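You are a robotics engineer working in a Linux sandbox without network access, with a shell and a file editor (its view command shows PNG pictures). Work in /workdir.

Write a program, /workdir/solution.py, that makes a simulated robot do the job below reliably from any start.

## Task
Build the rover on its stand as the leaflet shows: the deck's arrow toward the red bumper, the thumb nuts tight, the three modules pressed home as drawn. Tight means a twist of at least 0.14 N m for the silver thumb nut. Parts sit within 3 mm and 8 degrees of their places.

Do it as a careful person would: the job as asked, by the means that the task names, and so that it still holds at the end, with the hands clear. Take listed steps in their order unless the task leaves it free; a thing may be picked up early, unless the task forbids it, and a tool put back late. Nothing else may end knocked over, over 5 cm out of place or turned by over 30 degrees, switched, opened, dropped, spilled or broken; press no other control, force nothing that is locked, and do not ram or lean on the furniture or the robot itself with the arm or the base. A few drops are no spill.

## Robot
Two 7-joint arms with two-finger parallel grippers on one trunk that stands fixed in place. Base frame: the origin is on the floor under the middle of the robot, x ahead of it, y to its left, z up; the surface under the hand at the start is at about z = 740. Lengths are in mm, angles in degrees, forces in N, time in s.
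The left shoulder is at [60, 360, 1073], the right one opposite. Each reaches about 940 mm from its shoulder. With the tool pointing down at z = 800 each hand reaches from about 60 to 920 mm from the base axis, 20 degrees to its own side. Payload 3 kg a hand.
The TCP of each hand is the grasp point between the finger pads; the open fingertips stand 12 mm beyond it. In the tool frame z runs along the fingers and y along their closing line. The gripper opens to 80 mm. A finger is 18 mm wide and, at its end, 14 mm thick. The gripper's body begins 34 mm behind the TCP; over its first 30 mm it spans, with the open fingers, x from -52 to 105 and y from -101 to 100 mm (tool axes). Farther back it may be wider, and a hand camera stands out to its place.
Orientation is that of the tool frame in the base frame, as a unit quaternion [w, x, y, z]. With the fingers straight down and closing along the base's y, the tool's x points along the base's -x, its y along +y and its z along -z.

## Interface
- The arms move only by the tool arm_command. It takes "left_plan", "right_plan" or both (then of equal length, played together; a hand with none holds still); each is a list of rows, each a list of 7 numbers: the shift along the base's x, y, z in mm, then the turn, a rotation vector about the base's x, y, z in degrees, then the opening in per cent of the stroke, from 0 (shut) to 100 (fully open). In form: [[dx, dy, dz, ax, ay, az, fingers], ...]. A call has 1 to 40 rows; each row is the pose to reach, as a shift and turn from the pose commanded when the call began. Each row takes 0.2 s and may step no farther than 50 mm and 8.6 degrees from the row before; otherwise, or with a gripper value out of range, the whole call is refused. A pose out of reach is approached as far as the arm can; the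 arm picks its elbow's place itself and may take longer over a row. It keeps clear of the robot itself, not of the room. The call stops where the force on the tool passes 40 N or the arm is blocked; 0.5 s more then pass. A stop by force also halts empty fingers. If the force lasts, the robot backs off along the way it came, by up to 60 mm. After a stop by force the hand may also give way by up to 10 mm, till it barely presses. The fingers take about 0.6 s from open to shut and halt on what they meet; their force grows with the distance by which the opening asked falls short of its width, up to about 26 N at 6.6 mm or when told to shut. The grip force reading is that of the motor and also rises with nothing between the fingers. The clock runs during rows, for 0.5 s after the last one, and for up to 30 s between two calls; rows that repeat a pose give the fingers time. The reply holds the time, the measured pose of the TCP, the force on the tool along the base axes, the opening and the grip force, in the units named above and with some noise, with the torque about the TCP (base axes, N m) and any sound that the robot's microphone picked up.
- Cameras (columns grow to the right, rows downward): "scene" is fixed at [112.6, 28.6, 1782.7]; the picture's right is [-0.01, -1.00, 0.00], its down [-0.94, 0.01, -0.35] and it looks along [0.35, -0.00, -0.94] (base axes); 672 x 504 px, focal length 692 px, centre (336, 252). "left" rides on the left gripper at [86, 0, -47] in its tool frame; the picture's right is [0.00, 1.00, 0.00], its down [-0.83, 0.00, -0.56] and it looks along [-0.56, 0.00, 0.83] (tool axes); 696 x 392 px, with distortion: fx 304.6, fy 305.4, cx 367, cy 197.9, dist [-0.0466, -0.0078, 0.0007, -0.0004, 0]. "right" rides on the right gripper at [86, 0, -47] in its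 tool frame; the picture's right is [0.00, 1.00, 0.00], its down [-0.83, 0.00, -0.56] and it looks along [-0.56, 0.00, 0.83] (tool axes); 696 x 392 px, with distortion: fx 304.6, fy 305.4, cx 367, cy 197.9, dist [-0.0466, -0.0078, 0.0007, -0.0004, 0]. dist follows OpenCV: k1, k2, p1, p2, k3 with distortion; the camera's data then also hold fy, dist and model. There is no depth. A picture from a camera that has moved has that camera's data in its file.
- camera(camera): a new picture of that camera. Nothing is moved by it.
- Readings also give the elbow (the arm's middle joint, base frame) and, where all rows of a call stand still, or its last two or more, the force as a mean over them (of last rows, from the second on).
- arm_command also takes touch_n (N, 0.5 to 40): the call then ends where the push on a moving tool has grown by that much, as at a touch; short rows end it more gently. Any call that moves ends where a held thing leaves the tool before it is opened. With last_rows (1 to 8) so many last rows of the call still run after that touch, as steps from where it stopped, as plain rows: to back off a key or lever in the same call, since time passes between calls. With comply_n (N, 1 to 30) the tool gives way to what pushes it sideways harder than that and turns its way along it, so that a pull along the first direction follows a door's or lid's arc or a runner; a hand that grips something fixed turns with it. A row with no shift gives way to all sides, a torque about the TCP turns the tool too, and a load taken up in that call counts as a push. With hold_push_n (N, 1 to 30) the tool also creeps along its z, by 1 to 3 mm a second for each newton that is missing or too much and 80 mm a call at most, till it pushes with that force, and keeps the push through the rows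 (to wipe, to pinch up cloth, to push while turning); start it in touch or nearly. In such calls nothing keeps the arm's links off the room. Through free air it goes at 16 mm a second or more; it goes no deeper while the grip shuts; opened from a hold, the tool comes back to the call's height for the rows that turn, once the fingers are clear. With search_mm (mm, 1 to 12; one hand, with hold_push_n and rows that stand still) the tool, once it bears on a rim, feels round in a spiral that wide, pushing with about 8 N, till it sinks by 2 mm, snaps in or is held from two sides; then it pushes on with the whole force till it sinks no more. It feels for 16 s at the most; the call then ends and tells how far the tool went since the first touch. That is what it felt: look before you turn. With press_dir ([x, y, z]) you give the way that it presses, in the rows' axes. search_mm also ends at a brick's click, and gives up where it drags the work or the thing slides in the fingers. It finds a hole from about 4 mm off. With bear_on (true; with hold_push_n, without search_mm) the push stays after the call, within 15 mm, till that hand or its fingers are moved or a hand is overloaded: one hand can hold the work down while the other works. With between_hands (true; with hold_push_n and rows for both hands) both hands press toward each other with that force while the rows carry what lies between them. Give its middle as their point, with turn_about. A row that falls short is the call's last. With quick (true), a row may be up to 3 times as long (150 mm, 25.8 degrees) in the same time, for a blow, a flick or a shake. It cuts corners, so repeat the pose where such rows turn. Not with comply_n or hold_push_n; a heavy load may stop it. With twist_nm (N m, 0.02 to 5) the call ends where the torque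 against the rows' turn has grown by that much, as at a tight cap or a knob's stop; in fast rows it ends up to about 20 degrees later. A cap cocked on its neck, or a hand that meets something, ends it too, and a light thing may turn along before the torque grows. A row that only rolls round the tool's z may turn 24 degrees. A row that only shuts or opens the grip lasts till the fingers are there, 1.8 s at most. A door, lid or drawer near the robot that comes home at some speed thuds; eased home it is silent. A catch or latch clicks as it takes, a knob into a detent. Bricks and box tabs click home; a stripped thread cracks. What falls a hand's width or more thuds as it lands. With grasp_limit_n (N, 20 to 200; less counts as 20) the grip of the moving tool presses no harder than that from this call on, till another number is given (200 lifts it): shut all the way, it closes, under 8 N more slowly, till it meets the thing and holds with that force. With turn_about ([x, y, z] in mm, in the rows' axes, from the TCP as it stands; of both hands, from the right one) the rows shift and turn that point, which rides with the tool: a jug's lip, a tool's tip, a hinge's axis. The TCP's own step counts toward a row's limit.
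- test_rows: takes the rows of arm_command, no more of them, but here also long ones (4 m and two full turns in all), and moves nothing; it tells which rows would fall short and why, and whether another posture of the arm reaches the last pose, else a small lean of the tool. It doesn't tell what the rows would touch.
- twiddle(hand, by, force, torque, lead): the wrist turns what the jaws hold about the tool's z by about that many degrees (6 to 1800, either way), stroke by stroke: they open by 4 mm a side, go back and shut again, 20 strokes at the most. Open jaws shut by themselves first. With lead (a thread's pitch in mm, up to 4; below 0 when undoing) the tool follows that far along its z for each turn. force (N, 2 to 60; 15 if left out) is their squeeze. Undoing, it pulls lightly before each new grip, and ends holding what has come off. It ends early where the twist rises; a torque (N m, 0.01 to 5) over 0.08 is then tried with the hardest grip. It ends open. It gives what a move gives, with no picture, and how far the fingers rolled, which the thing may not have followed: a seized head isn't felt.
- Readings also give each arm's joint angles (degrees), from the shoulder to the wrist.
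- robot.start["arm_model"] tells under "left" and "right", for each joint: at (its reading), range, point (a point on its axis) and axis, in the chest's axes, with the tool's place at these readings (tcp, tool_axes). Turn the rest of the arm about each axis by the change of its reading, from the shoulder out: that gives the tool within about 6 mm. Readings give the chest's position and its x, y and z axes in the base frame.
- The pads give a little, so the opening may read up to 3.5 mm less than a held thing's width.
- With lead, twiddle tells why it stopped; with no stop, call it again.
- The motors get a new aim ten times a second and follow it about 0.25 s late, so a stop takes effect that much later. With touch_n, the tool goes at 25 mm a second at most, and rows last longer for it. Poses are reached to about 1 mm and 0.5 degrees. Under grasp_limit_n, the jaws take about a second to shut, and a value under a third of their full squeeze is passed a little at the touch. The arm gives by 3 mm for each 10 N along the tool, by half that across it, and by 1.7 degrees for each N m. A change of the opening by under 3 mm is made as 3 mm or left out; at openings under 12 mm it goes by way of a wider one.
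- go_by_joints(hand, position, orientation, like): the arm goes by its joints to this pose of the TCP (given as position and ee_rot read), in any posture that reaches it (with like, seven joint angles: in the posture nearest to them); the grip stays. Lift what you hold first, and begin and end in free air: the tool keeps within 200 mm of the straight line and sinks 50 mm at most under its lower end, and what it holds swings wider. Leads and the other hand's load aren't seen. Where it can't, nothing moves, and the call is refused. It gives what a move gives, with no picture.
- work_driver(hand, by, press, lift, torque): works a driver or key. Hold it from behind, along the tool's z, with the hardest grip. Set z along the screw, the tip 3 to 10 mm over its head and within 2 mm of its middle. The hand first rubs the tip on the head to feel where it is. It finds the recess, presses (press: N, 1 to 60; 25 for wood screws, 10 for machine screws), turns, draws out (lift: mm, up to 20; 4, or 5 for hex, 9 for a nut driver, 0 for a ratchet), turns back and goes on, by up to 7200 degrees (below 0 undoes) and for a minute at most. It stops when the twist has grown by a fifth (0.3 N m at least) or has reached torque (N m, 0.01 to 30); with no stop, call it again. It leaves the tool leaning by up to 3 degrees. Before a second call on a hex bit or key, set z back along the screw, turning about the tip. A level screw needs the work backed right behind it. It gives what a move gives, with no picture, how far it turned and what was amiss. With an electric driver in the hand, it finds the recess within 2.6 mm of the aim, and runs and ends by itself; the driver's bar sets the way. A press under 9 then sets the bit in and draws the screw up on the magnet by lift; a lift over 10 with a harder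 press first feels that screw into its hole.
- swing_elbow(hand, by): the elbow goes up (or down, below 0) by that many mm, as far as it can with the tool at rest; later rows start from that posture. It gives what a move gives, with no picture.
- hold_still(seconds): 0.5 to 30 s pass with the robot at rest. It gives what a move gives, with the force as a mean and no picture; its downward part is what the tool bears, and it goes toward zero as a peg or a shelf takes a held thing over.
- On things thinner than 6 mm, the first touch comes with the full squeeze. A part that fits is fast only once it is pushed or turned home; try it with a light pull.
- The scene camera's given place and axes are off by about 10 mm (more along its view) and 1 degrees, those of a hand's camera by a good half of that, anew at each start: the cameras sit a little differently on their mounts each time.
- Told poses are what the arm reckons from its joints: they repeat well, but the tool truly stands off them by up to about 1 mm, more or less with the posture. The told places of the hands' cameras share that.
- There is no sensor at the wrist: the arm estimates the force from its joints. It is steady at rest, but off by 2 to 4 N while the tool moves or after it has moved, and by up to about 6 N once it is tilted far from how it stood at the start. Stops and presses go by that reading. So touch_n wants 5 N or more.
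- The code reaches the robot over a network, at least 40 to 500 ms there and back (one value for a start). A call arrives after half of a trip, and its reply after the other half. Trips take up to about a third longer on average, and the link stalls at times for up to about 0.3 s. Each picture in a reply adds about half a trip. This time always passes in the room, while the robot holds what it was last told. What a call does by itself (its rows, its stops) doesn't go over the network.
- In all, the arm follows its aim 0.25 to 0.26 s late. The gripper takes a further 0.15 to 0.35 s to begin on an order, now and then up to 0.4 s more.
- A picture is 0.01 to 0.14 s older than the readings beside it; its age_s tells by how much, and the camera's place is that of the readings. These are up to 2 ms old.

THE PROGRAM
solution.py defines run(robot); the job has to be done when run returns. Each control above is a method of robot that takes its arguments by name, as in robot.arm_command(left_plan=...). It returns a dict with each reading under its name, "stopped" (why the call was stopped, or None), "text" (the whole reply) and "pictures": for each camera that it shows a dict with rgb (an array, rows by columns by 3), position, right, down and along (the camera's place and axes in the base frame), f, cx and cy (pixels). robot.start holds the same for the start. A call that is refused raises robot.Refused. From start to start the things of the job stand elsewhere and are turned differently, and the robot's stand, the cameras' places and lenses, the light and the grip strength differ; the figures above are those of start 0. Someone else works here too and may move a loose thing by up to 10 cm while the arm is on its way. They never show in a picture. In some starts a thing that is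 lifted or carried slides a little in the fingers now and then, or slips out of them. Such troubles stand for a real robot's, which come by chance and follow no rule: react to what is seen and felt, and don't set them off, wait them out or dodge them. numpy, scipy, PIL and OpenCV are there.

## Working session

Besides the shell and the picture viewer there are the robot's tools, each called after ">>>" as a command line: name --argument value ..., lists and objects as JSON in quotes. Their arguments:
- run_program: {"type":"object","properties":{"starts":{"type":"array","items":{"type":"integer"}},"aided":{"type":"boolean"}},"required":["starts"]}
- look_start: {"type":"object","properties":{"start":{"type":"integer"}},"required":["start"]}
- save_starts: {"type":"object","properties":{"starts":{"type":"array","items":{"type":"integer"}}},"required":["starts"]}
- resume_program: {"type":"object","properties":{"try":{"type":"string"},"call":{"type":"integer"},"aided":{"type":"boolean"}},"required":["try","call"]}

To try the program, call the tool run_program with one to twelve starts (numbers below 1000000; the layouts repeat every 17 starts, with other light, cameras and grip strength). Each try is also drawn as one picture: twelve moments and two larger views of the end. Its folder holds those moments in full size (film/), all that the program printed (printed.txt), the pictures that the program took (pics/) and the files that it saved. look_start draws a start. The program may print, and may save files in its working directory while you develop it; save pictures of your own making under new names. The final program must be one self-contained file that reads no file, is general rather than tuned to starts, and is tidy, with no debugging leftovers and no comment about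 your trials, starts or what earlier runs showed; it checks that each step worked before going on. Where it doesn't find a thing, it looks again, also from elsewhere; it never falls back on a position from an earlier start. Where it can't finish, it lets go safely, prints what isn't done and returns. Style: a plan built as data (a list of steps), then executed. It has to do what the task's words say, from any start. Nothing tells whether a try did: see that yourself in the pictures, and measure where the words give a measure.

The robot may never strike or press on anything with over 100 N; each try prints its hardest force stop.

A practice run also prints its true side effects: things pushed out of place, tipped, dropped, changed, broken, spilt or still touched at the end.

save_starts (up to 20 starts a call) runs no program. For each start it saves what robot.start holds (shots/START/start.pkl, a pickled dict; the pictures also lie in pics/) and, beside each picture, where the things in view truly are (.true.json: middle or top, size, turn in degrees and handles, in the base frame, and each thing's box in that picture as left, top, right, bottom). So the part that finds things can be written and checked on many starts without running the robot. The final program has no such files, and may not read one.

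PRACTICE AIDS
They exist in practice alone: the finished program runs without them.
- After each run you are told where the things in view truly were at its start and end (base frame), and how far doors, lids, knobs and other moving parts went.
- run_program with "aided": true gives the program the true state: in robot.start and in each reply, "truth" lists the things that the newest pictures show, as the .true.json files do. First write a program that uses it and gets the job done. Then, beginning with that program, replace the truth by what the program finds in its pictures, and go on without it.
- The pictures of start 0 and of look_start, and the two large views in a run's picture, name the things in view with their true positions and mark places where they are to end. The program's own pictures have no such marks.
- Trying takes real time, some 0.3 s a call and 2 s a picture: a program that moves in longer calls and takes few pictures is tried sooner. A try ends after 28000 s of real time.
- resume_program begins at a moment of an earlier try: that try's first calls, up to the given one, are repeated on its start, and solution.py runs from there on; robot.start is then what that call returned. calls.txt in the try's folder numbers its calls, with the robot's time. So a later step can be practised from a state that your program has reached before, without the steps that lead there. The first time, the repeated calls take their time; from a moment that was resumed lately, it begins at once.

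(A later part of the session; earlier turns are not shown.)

```bash
cd /workdir; wc -l dev/src/*; tail -n 25 /tmp/dry1.txt | cut -c1-200; tail -n 25 /tmp/dry2.txt | cut -c1-200
```

```text
   262 dev/src/a_geom.py
   147 dev/src/b_kit.py
   186 dev/src/c_view.py
    57 dev/src/d_fit.py
   306 dev/src/e_find.py
   205 dev/src/f_arm.py
   279 dev/src/g_plan.py
   105 dev/src/h_scene.py
   235 dev/src/i_hands.py
   468 dev/src/j_job.py
  2250 total
0 224s [spa(70,69,t2) r0.3 7/7 t0]; [thu(38,-58,t3) r1.4 11/7 t0]; [con(111,-75,t4) r2.0 4/8 t0]; [spa(376,190,t90) r9.5 15/65 t0]; [thu(-199,-160,t180) r11.5 60/20 t90]; DROP(144.7,-36.1,10.6 t180); 
1 201s [bat(-18,-109,t0) l1.9 8/8 t0]; DROP(-15.8,64.5,25.1 t26); DROP(-139.7,60.4,25.1 t26); [whe(-16,65,t26) l5.8 14/26 t26]; [whe(-367,-162,t26) l5.9 39/39 t26]; DROP(-41.8,-61.5,18.7 t90); DROP(-8
Traceback (most recent call last):
  File "/workdir/dev/dry.py", line 49, in <module>
    if not attempt(b,st._replace(action=getattr(Dry,st.action.__name__),tries=3)): b.out.append('FAILED '+st.name+str([fmt(t.pose) for t in b.scene.loose(st.arguments[0].kind)])); break
           ~~~~~~~^^^^^^^^^^^^^^^^^^^^^^^^^^^^^^^^^^^^^^^^^^^^^^^^^^^^^^^^^^^^^^^
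  File "/workdir/dev/src/j_job.py", line 452, in attempt
    step.action(builder, *step.arguments)
    ~~~~~~~~~~~^^^^^^^^^^^^^^^^^^^^^^^^^^
  File "/workdir/dev/src/j_job.py", line 292, in sign_off
    views = self.look_over()
  File "/workdir/dev/src/j_job.py", line 280, in look_over
    return [view for x in (-45, 45) for view in self.look_round(np.array([x, 0, 65]), 2, (210, 250))]
                                                ~~~~~~~~~~~~~~~^^^^^^^^^^^^^^^^^^^^^^^^^^^^^^^^^^^^^
  File "/workdir/dev/src/i_hands.py", line 89, in look_round
    views.append(self.observe(arm, spot, [view.eye for view in views], fars=fars, but=but))
                                          ^^^^^^^^
AttributeError: 'NoneType' object has no attribute 'eye'
0 242s [spa(97,63,t0) r0.3 8/7 t0]; [thu(63,-69,t0) l5.5 37/28 t0]; [con(111,-75,t4) r2.2 4/8 t0]; [mot(135,-30,t30) r11.2 45/38 t0]; DROP(-88.7,15.2,18.7 t90); DROP(-60.3,46.4,14.0 t0); [thu(-220,-16
Traceback (most recent call last):
  File "/workdir/dev/dry.py", line 49, in <module>
    if not attempt(b,st._replace(action=getattr(Dry,st.action.__name__),tries=3)): b.out.append('FAILED '+st.name+str([fmt(t.pose) for t in b.scene.loose(st.arguments[0].kind)])); break
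           ~~~~~~~^^^^^^^^^^^^^^^^^^^^^^^^^^^^^^^^^^^^^^^^^^^^^^^^^^^^^^^^^^^^^^^
  File "/workdir/dev/src/j_job.py", line 452, in attempt
    step.action(builder, *step.arguments)
    ~~~~~~~~~~~^^^^^^^^^^^^^^^^^^^^^^^^^^
  File "/workdir/dev/src/j_job.py", line 292, in sign_off
    views = self.look_over()
  File "/workdir/dev/src/j_job.py", line 280, in look_over
    return [view for x in (-45, 45) for view in self.look_round(np.array([x, 0, 65]), 2, (210, 250))]
                                                ~~~~~~~~~~~~~~~^^^^^^^^^^^^^^^^^^^^^^^^^^^^^^^^^^^^^
  File "/workdir/dev/src/i_hands.py", line 89, in look_round
    views.append(self.observe(arm, spot, [view.eye for view in views], fars=fars, but=but))
                 ~~~~~~~~~~~~^^^^^^^^^^^^^^^^^^^^^^^^^^^^^^^^^^^^^^^^^^^^^^^^^^^^^^^^^^^^^
  File "/workdir/dev/src/i_hands.py", line 82, in observe
    self.travel(arm, tools[costs.argmin()])
    ~~~~~~~~~~~^^^^^^^^^^^^^^^^^^^^^^^^^^^^
  File "/workdir/dev/dry.py", line 35, in travel
    if s.rng.random()<s.drops and a.load.kind.name!='deck':
                                  ^^^^^^^^^^^
AttributeError: 'NoneType' object has no attribute 'kind'
```

```bash
cd /workdir; cat dev/src/j_job.py
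```

```text
# ---------------------------------------------------------------- the steps of the job

# Where a part belongs, how far above that it begins to go in, the heights at which it may be let go, how far
# it may stand proud till it is made fast, and whether it is a push fit.
Seat = namedtuple("Seat", "name kind pose entry drops proud plugged", defaults=[(0,), 0, False])
PROBES = [0 * X] + [far * turn(a * Z) @ X for far in (0.8, 1.6) for a in (0, 180, 90, 270, 45, 225, 135, 315)]
LEVEL = (10, 10, 0.01, 0.001, 0.001, 3)
TIPPING_PUSH, FIRM_PUSH, HARDEST_PUSH = 10, 19, 31
TIGHT, NUT_GRIP, WRIST_STROKE = 0.16, 32, 282


def goals_of(seat):
    return [(0.25 * k, moved(seat.pose, drop * Z)) for k, drop in enumerate(seat.drops)]


def rolled(tool, start, end):
    """Tool poses, a row apart, that turn clockwise from one angle to another."""
    count = max(1, int(np.ceil(abs(end - start) / 23.6)))
    return list(stepped(tool, np.outer(np.linspace(start, end, count + 1), np.r_[0 * Z, -Z])))


class Builder(Hands):
    """Each step either does its part of the job and sees that it is done, or raises a Setback and can be tried anew."""

    def find_kit(self):
        """Finds the mat from above, then calibrates the cameras and finds all that lies about from near by."""
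        views, score = [], 0
        for ahead, aside in ((520, 220), (640, 260), (420, 300)):
            if score < 0.9:
                for arm in self.arms:
                    arm.frame = np.eye(4)
                    arm.swing(self.lookout(arm, ahead, aside)) or arm.slide(self.lookout(arm, ahead, aside))
                views += [arm.look() for arm in self.arms]
                frame, score = locate_kit(views)
        if score < 0.7:
            raise Setback("the kit isn't in sight")
        frame = frame @ fit(FIXTURES, np.eye(4), [view.placed(frame, np.eye(4)) for view in views], (), LEVEL, (8, 5, 3))[0]
        self.scene = Scene([(LEAFLET, pose((0, 230, 139), turn(60 * X)))])
        for arm in self.arms:
            arm.frame = frame
        self.working = self.arms[0]
        sweeps = [(arm, self.sweep(arm)) for arm in self.arms[::-1]]
        points = []
        for arm, views in sweeps:
            arm.correction, seen = calibrate(views)
            points.append(seen)
        for doubt, reaches in ((LEVEL, (28, 18, 11, 7)), ((10, 10, 10, 0.001, 0.001, 3), (4, 2, 1.5))):
            views = [view.placed(frame, arm.correction) for arm, views in sweeps for view in views]
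            shift, share = fit(FIXTURES, np.eye(4), views, (), doubt, reaches)
            frame = frame @ shift
        if share < 0.4:
            raise Setback("the pictures don't agree on where the kit is")
        views = [view.placed(frame, arm.correction) for arm, views in sweeps for view in views]
        for arm in self.arms:
            arm.frame = frame
        self.scene = Scene(locate_leaflet(views, inward(frame, np.concatenate(points))) + locate_clutter(views))
        self.scene.things.append(Thing(KINDS["deck"], fit(DECK, pose(DECK_ON_RAILS), views, (), LEVEL, (12, 7, 4, 2))[0]))
        self.scene.update(views)

    def find_parts(self):
        """Looks for the parts that are missing: where they were, at odd spots, and then all over the table."""
        for wide in (False, True):
            if wide and self.scene.missing():
                turned = RANDOM.uniform(-30, 30)
                self.scene.update([view for arm in self.by_turn() for view in self.sweep(arm, turned)])
            for _ in range(4):
                if self.scene.missing() and self.scene.leads:
                    spot, radius = self.scene.leads.pop(0)
                    self.scene.update(self.look_round(spot, 3 + radius // 60, (130 + radius, 190 + radius)), spot, radius)

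    def review(self, spot):
        """After a setback: frees the hand, looks at what lies round the spot, and finds what has gone missing."""
        if self.scene and self.scene.things:
            self.recover()
            if spot is not None:
                views = self.look_round(spot, 3, (190, 240))
                self.follow_board(views)
                self.scene.update(views, spot, 90)
            self.find_parts()

    def follow_board(self, views):
        """Keeps the frame on the work board, which lies loose, by new pictures of the working hand."""
        shift, share = fit(BOARD, np.eye(4), views, [(CHASSIS, np.eye(4))] + self.scene.bodies()[1:], LEVEL, (14, 9, 5, 3, 2))
        if share > fit(BOARD, np.eye(4), views, [(CHASSIS, np.eye(4))] + self.scene.bodies()[1:], (0.3, 0.03), (2,))[1] + 0.15:
            for arm in self.arms:
                arm.frame = arm.frame @ shift
            for view in views:
                view.placed(self.working.frame, self.working.correction)

    def locate_seat(self, seat, views, others):
        """Where a seat is by these pictures of the chassis or of the deck, which both have a little play."""
        shape, home = (DECK, DECK_SEAT.pose) if seat.pose[2, 3] > DECK_TOP else (CHASSIS, np.eye(4))
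        others = [body for body in others if body[0] not in (shape, FIXTURES)]
        near = fit(shape, home, views, others, (0.5, 0.5, 0.01, 0.005, 0.005, 0.1), (5, 3, 2))
        far = fit(shape, home, views, others, (3, 3, 0.01, 0.005, 0.005, 0.3), (15, 10, 6, 3, 2))
        found, share = far if far[1] > near[1] + 0.05 else near
        return found @ inverse(home) @ seat.pose if share > 0.25 else seat.pose

    def make_room(self, seats):
        """Sets aside the parts that the growing rover would put out of reach."""
        for number, seat in enumerate(seats):
            built = [(earlier.kind.shape, earlier.pose) for earlier in seats[:number]]
            if not built or seats[number - 1].kind is seat.kind:
                continue
            for _ in range(2 * seat.kind.count + 2):
                if not any(self.move_away(thing) or self.free_up(thing) for thing in self.hemmed_in(seat, built)):
                    break

    def hemmed_in(self, seat, built):
        """The parts for a seat that lie near the chassis and will be hard to fetch once these bodies are there."""
        for thing in self.scene.loose(seat.kind):
            if np.all(abs(thing.spot[:2] - 25 * Y[:2]) < (215, 150)) and thing.stopovers < 2:
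                later = self.scene.relief(thing).plus(built)
                if not best_transfer(thing.kind, thing.pose, goals_of(seat), later, self.arms, 2.5):
                    yield thing

    def move_away(self, thing):
        """Takes a part to a free place from which it can be fetched later; tells whether there was a way."""
        number = [seat.kind for seat in SEATS].index(thing.kind)
        relief = self.scene.relief(thing)
        later = relief.plus([(seat.kind.shape, seat.pose) for seat in SEATS[:number]] + [thing.body])
        transfer = best_stopover(thing.kind, thing.pose, goals_of(SEATS[number]), relief, self.by_turn(), later)
        if transfer:
            self.shift(thing, transfer)
        return bool(transfer)

    def free_up(self, thing):
        """Makes room round a part: sets a neighbour aside, or drags the part out; tells whether there was a way."""
        if any(self.move_away(other) for other in self.scene.neighbours(thing)):
            return True
        if not self.drag(thing):
            return False
        self.review(thing.spot)
        return True

    def shift(self, thing, transfer):
        self.take(thing, transfer)
        thing.stopovers += 1
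        self.set_down(transfer.arm, transfer.put)

    def fetch(self, seat):
        """Takes the handiest part for a seat, setting it down in between where one grasp won't do."""
        goals = goals_of(seat)
        for _ in range(5):
            options = []
            urgent = [thing for thing in self.scene.obstacles(seat) if thing.kind is seat.kind]
            for thing in sorted(self.scene.loose(seat.kind), key=lambda thing: (thing not in urgent, length(thing.spot))):
                direct = best_transfer(seat.kind, thing.pose, goals, self.scene.relief(thing), self.by_turn())
                options.append((direct.cost if direct else np.inf, thing, direct))
                if options[-1][0] < 2.2:
                    break
            for cost, thing, direct in sorted(options, key=lambda option: (option[1] not in urgent, option[0])):
                relief, detour = self.scene.relief(thing), None
                if cost > 3 + 2 * thing.stopovers:
                    detour = best_stopover(seat.kind, thing.pose, goals, relief, self.by_turn(), relief)
                if detour and detour.cost / 2 + 1 < cost:
                    self.shift(thing, detour)
                    break
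                if direct:
                    self.take(thing, direct)
                    return direct
            else:
                if not any(self.free_up(thing) for _, thing, _ in options):
                    break
        raise Setback(f"no {seat.kind.name} lies where a hand can take it", options[0][1].spot if options else None)

    def line_up(self, arm, seat):
        """Brings the load over its seat, by pictures that show both; gives the tool's pose for the part at home."""
        for _ in range(4):
            view = self.study_load(arm)
            load = view.tool @ arm.held
            home = self.locate_seat(seat, [view], self.scene.bodies(arm.load) + [(seat.kind.shape, load)])
            tool = likest(seat.kind, load, home) @ inverse(arm.held)
            hover = moved(tool, (seat.entry + 12) * Z)
            mm, degrees = apart(view.tool, hover)
            if mm < 3 and degrees < 4:
                return tool
            lowest = moved(tool[None], (max(seat.drops) + 2) * Z)
            if np.isinf(arm.strain(lowest) + crowding(self.scene.relief(arm.load), lowest, view.opening)):
                break
            arm.slide(hover, 8)
        raise Setback(f"the {seat.kind.name} sits badly in the fingers")

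    def push(self, arm, lowest, rim=np.inf, on_rim=HARDEST_PUSH, tipping=0 * X):
        """Pushes down, a little more each time, till something snaps in; above the height of a rim, less hard.

        A hard push beyond the end of the stand tips the rover; given the way of that, the hand braces against it.
        """
        lean = 0.2 * unit((inward(arm.frame, arm.linkage.points[0]) - arm.tool[:3, 3]) * (1, 1, 0))
        in_line = arm.tool[:3, 3]
        for _ in range(28):
            at, force, home = arm.tool[:3, 3], arm.reading("wrist_force")[2], arm.snapped
            if at[2] < lowest or force > (on_rim if at[2] > rim else HARDEST_PUSH):
                break
            if force < TIPPING_PUSH:
                in_line = at
            brace = -tipping * np.clip((at - in_line) @ tipping - 0.1, 0, 1.5)
            if not arm.play([moved(arm.aim, 1.3 * (lean - Z) + brace)]) or home:
                break

    def ease(self, arm):
        """Takes the load off the hand where it is."""
        arm.slide(pose(arm.tool[:3, 3], arm.aim[:3, :3]), 3)

    def lower_in(self, arm, seat, drop):
        """Feels for the way into a loose seat, in ever wider rings, and lowers the load till it is a drop from home."""
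        for number, probe in enumerate(PROBES):
            if number % 3 == 0:
                tool = self.line_up(arm, seat)
            arm.settle(moved(tool, turn_onto(X, tool[:3, 0] * (1, 1, 0)) @ probe + (seat.entry + 2) * Z))
            arm.sink(tool[2, 3] + drop + 0.2)
            if arm.tool[2, 3] - tool[2, 3] < max(drop + 3, seat.entry - 8):
                return
            arm.slide(moved(tool, (seat.entry + (12 if number % 3 == 2 else 2)) * Z), 4)
        raise Setback(f"the {seat.kind.name} didn't go into its place", seat.pose[:3, 3])

    def plug_in(self, arm, seat):
        """Pushes a module into its socket, trying a little to the sides where it stays on the rim."""
        for number, probe in enumerate(PROBES[:9]):
            tool = self.line_up(arm, seat)
            rim = tool[2, 3] + seat.entry - 1.4
            arm.settle(moved(tool, 1.5 * turn_onto(X, tool[:3, 0] * (1, 1, 0)) @ probe + (seat.entry + 2) * Z))
            self.push(arm, tool[2, 3] - 3, rim, FIRM_PUSH + number, np.sign(seat.pose[0, 3]) * X)
            if arm.snapped or arm.tool[2, 3] < rim:
                return
            arm.slide(moved(tool, (seat.entry + 12) * Z), 4)
        raise Setback(f"the {seat.kind.name} didn't go into its socket", seat.pose[:3, 3])

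    def place(self, seat):
        """Fetches a part, puts it in its seat and looks whether it is there."""
        for thing in self.scene.loose(seat.kind):
            if sits_in(seat.kind, thing.pose, seat.pose, seat.proud) and not self.scene.seated(seat):
                thing.seat = seat
        if self.scene.seated(seat):
            return
        for _ in range(4):
            others = [thing for thing in self.scene.obstacles(seat) if thing.kind is not seat.kind]
            if not any(self.move_away(thing) or self.free_up(thing) for thing in others):
                break
        transfer = self.fetch(seat)
        arm, thing = transfer.arm, transfer.arm.load
        drop = (transfer.put.tool @ transfer.held)[2, 3] - seat.pose[2, 3]
        self.travel(arm, moved(transfer.put.tool, (seat.entry + 12 - drop) * Z))
        arm.snapped = False
        if seat.plugged:
            self.plug_in(arm, seat)
        else:
            self.lower_in(arm, seat, drop)
        self.ease(arm)
        self.let_go(arm, transfer.put.opening)
        thing.pose, thing.seat, thing.fast = likest(seat.kind, thing.pose, seat.pose), seat, arm.snapped
        if not thing.fast:
            self.approve(seat, [arm.look()])

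    def seen_in(self, seat, views):
        """Whether these pictures show a part in its seat; if so, they also tell how proud it stands."""
        thing, kind = self.scene.seated(seat), seat.kind
        home = self.locate_seat(seat, views, self.scene.bodies())
        findings = [confirm(kind, moved(home, high * Z), views, self.scene.bodies(thing), (1.5, 3))
                    for high in np.arange(0, seat.proud + 1, 2.5)]
        best = max(filter(None, findings), key=merit, default=None)
        if not (best and plausible(best) and sits_in(kind, best.pose, home, seat.proud * (not thing.fast))):
            return False
        thing.pose = likest(kind, thing.pose, moved(home, np.clip(best.pose[2, 3] - home[2, 3], 0, seat.proud) * Z))
        return True

    def approve(self, seat, views):
        """Sees that a part that isn't fast yet is in its seat, taking more pictures where these leave a doubt."""
        thing = self.scene.seated(seat)
        if not self.seen_in(seat, views):
            views = self.look_round(thing.spot, 3, NEAR, thing)
            if not self.seen_in(seat, views):
                thing.seat = None
                self.refind(thing, views)
                raise Setback(f"the {seat.name} doesn't sit in its place")

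    def look_over(self):
        return [view for x in (-45, 45) for view in self.look_round(np.array([x, 0, 65]), 2, (210, 250))]

    def inspect(self, seats):
        """Looks these seats over from all sides, and mends what is amiss."""
        views = self.look_over()
        for seat in filter(self.scene.seated, seats):
            self.approve(seat, views)
        for seat in seats:
            self.place(seat)

    def sign_off(self, seats):
        """Looks the finished rover over."""
        views = self.look_over()
        for seat in seats:
            thing = self.scene.seated(seat)
            if not (self.seen_in(seat, views) or self.seen_in(seat, self.look_round(thing.spot, 3, NEAR, thing))):
                raise Setback(f"the {seat.name} isn't seen in its place")

    def over_nut(self, seat, opening):
        """Sets open jaws round a nut, with the wrist wound back for a long stroke; gives the arm and the tool's pose."""
        tools = pose(seat.pose[:3, 3] + (FINGERTIP + 2) * Z, np.array([tool_axes(yaw) for yaw in range(0, 360, 6)]))
        options = []
        for arm in self.by_turn():
            joints, way = arm.linkage.solve(arm.frame @ tools)[0][:, 6], arm.linkage.axes[6] @ arm.linkage.tool[:3, 2]
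            wound_back = abs(joints - (arm.linkage.low[6] + 20 if way > 0 else arm.linkage.high[6] - 20))
            options.append((np.median(arm.strain(tools)) + 0.3 * len(options), arm, tools[wound_back.argmin()]))
        _, arm, tool = min(options, key=lambda option: option[0])
        self.travel(arm, moved(tool, 35 * Z))
        arm.set_jaws(opening)
        view, nut = arm.look(), self.scene.seated(seat)
        seen, share = fit(NUT, nut.pose, [view], self.scene.bodies(nut), (1, 1, 0.1, 0.1, 0.1, 0.1), (8, 5, 3, 2))
        tool = moved(tool, np.clip(seen[:3, 3] - nut.pose[:3, 3], -1.5, 1.5) * (0.6, 0.6, 0) * (share > 0.5))
        if not arm.settle(tool, 0.5, touch_n=14):
            raise Setback("the fingers met something beside the thumb nut", nut.spot)
        return arm, tool

    def stroke(self, arm, tool, start, end, opening):
        """Turns a nut from one angle to another and opens the jaws.

        Gives the tool's pose, better centred, and the twist that the nut bore: by how much the wrist's reading fell
        as the jaws opened, for the reading's error stays the same while the arm stands still.
        """
        arm.play(rolled(tool, start, start))
        if not -2.5 < arm.grip(NUT_GRIP) - 2 * NUT.high[0] < 1.5:
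            arm.set_jaws(opening)
            raise Setback("the jaws missed the thumb nut")
        gripped = [arm.tool]
        turned = arm.play(rolled(moved(tool, -1.5 * Z), start, end))
        gripped.append(arm.tool)
        twist = arm.reading("wrist_torque")[2]
        arm.set_jaws(opening)
        if not turned:
            raise Setback("the wrist was stopped while turning the thumb nut")
        for held in gripped:
            tool = moved(tool, 0.6 * held[:3, 1] * (1, 1, 0) * np.clip(-inward(held, tool[:3, 3])[1], -1, 1))
        return tool, twist - arm.reading("wrist_torque")[2]

    def tighten(self, seat):
        """Runs a nut down in long strokes till the pads slip on it, then measures in short ones that it is tight."""
        self.place(seat)
        nut, opening = self.scene.seated(seat), 2 * NUT.high[0] + 6
        for strokes in (9, 2, 4):
            arm, tool = self.over_nut(seat, opening)
            for _ in range(strokes):
                tool, _ = self.stroke(arm, tool, 0, WRIST_STROKE, opening)
                arm.play(rolled(moved(tool, 2 * Z), WRIST_STROKE, 0))
            twists = []
            while len(twists) < 12 and not nut.fast:
                tool, twist = self.stroke(arm, tool, 7 * len(twists), 7 * len(twists) + 8, opening)
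                twists.append(twist)
                nut.fast = np.sum(np.array(twists) >= TIGHT) > 1
            self.let_go(arm, opening)
            if nut.fast:
                nut.pose = moved(nut.pose, (seat.pose - nut.pose)[2, 3] * Z)
                return
            self.approve(seat, [arm.look()])
        raise Setback(f"the {seat.name} doesn't come tight")

    def point_at(self, arm, spot, lean=0):
        """Brings the shut fingertips just over what stands at a spot, the hand turned and leaning to its own side."""
        tool = pose(spot, tool_axes(90 - 90 * arm.outside, -lean)) @ pose((-9 * np.sign(lean), 0, -FINGERTIP))
        tool = moved(tool, (3 - headroom(self.scene.relief().wider[2], finger_points(tool[None], 0))[0]) * Z)
        self.travel(arm, moved(tool, 35 * Z), 0)
        if not arm.settle(tool, 0.5):
            raise Setback(f"the {arm.side} hand was stopped over the rover", spot)
        return tool

    @contextmanager
    def holding_down(self, arm, spot):
        """Keeps one hand's fingertips on the rover while the other hand works."""
        self.point_at(arm, spot, 25)
        arm.slide(moved(arm.aim, -4 * Z), 2)
        self.working = None
        try:
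            yield
        finally:
            self.withdraw()
            self.working = arm
            self.let_go(arm, 0)

    def press(self, seat):
        """Presses a module that hasn't snapped in yet home with the fingertips, while the far end is held down."""
        self.place(seat)
        thing, spot = self.scene.seated(seat), seat.pose[:3, 3]
        if thing.fast:
            return
        helper, arm = self.arms if spot[0] >= 0 else self.arms[::-1]
        with self.holding_down(helper, spot * (-1, 1, 1)) if spot[0] else nullcontext():
            arm.snapped = False
            self.push(arm, self.point_at(arm, thing.pose[:3, 3])[2, 3] - seat.proud - 7)
            firm = arm.reading("wrist_force")[2] > HARDEST_PUSH
            self.ease(arm)
            self.let_go(arm, 0)
        if arm.snapped:
            thing.pose = seat.pose
        else:
            self.approve(seat, self.look_round(spot, 3, NEAR, thing))
            if not firm or thing.pose[2, 3] > spot[2] + 2:
                raise Setback(f"the {seat.name} hasn't gone home")
        thing.fast = True


def sits_in(kind, where, home, proud):
    off = difference(home, likest(kind, home, where))
    return length(off[:2]) < 2.4 and -2.4 < off[2] < proud + 2.4 and length(off[3:]) < 6


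def actions_for(seat):
    return [Builder.place] + [Builder.press] * seat.plugged + [Builder.tighten] * (seat.kind is KINDS["thumb nut"])


# ---------------------------------------------------------------- the plan

PLACES = ["rear left", "front left", "rear right", "front right"]
DRIVE_SEATS = [Seat(f"{place} wheel drive", KINDS["wheel drive"], pose((x, y, 52.7), turn(180 * Z * (y < 0))), 6.2)
               for place, (x, y) in zip(PLACES, POCKETS)]
BATTERY_SEAT = Seat("battery", KINDS["battery"], pose(51.5 * Z), 6.2)
SPACER_SEATS = [Seat(f"{place} spacer", KINDS["spacer"], pose((x, y, 54)), 39, drops=(1, 7, 14, 22))
                for place, (x, y) in zip(PLACES, STUDS)]
DECK_SEAT = Seat("deck", KINDS["deck"], pose(DECK_TOP * Z), 15)
NUT_SEATS = [Seat(f"{place} thumb nut", KINDS["thumb nut"], pose((x, y, 75)), 12, drops=(4,), proud=5)
             for place, (x, y) in zip(PLACES, STUDS)]
MODULE_SEATS = [Seat(name, KINDS[name], pose(at), 7, proud=5, plugged=True) for name, at
                in (("controller", (80, 0, 80.4)), ("motor driver", (-78, 0, 81)), ("range sensor", (0, 0, 120)))]
UNDER_DECK, ON_TOP = DRIVE_SEATS + [BATTERY_SEAT] + SPACER_SEATS, [DECK_SEAT] + NUT_SEATS + MODULE_SEATS
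SEATS = UNDER_DECK + ON_TOP

Step = namedtuple("Step", "name action arguments tries needed", defaults=[(), 10, True])


def steps_for(seats):
    return [Step(f"{action.__name__} the {seat.name}", action, [seat]) for seat in seats for action in actions_for(seat)]


PLAN = [
    Step("find the kit", Builder.find_kit, tries=3),
    Step("find the parts", Builder.find_parts, tries=2, needed=False),
    Step("make room round the chassis", Builder.make_room, [SEATS], tries=6, needed=False),
    *steps_for(UNDER_DECK),
    Step("check the parts under the deck", Builder.inspect, [UNDER_DECK]),
    *steps_for(ON_TOP),
    Step("check the rover", Builder.sign_off, [ON_TOP], tries=2),
]


def attempt(builder, step):
    """Carries a step out, anew after each setback; tells whether it worked."""
    spot = None
    for number in range(step.tries):
        try:
            if number:
                builder.review(spot)
            step.action(builder, *step.arguments)
            return True
        except (Setback, builder.refused) as trouble:
            spot = getattr(trouble, "spot", None)
            print(f"{step.name}: {trouble}")
    return False


def run(robot):
    builder = Builder(robot)
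    for number, step in enumerate(PLAN):
        if not attempt(builder, step) and step.needed:
            print("Not done:", ", ".join(step.name for step in PLAN[number:]))
            break
    else:
        print("The rover is built.")
    builder.withdraw()
```

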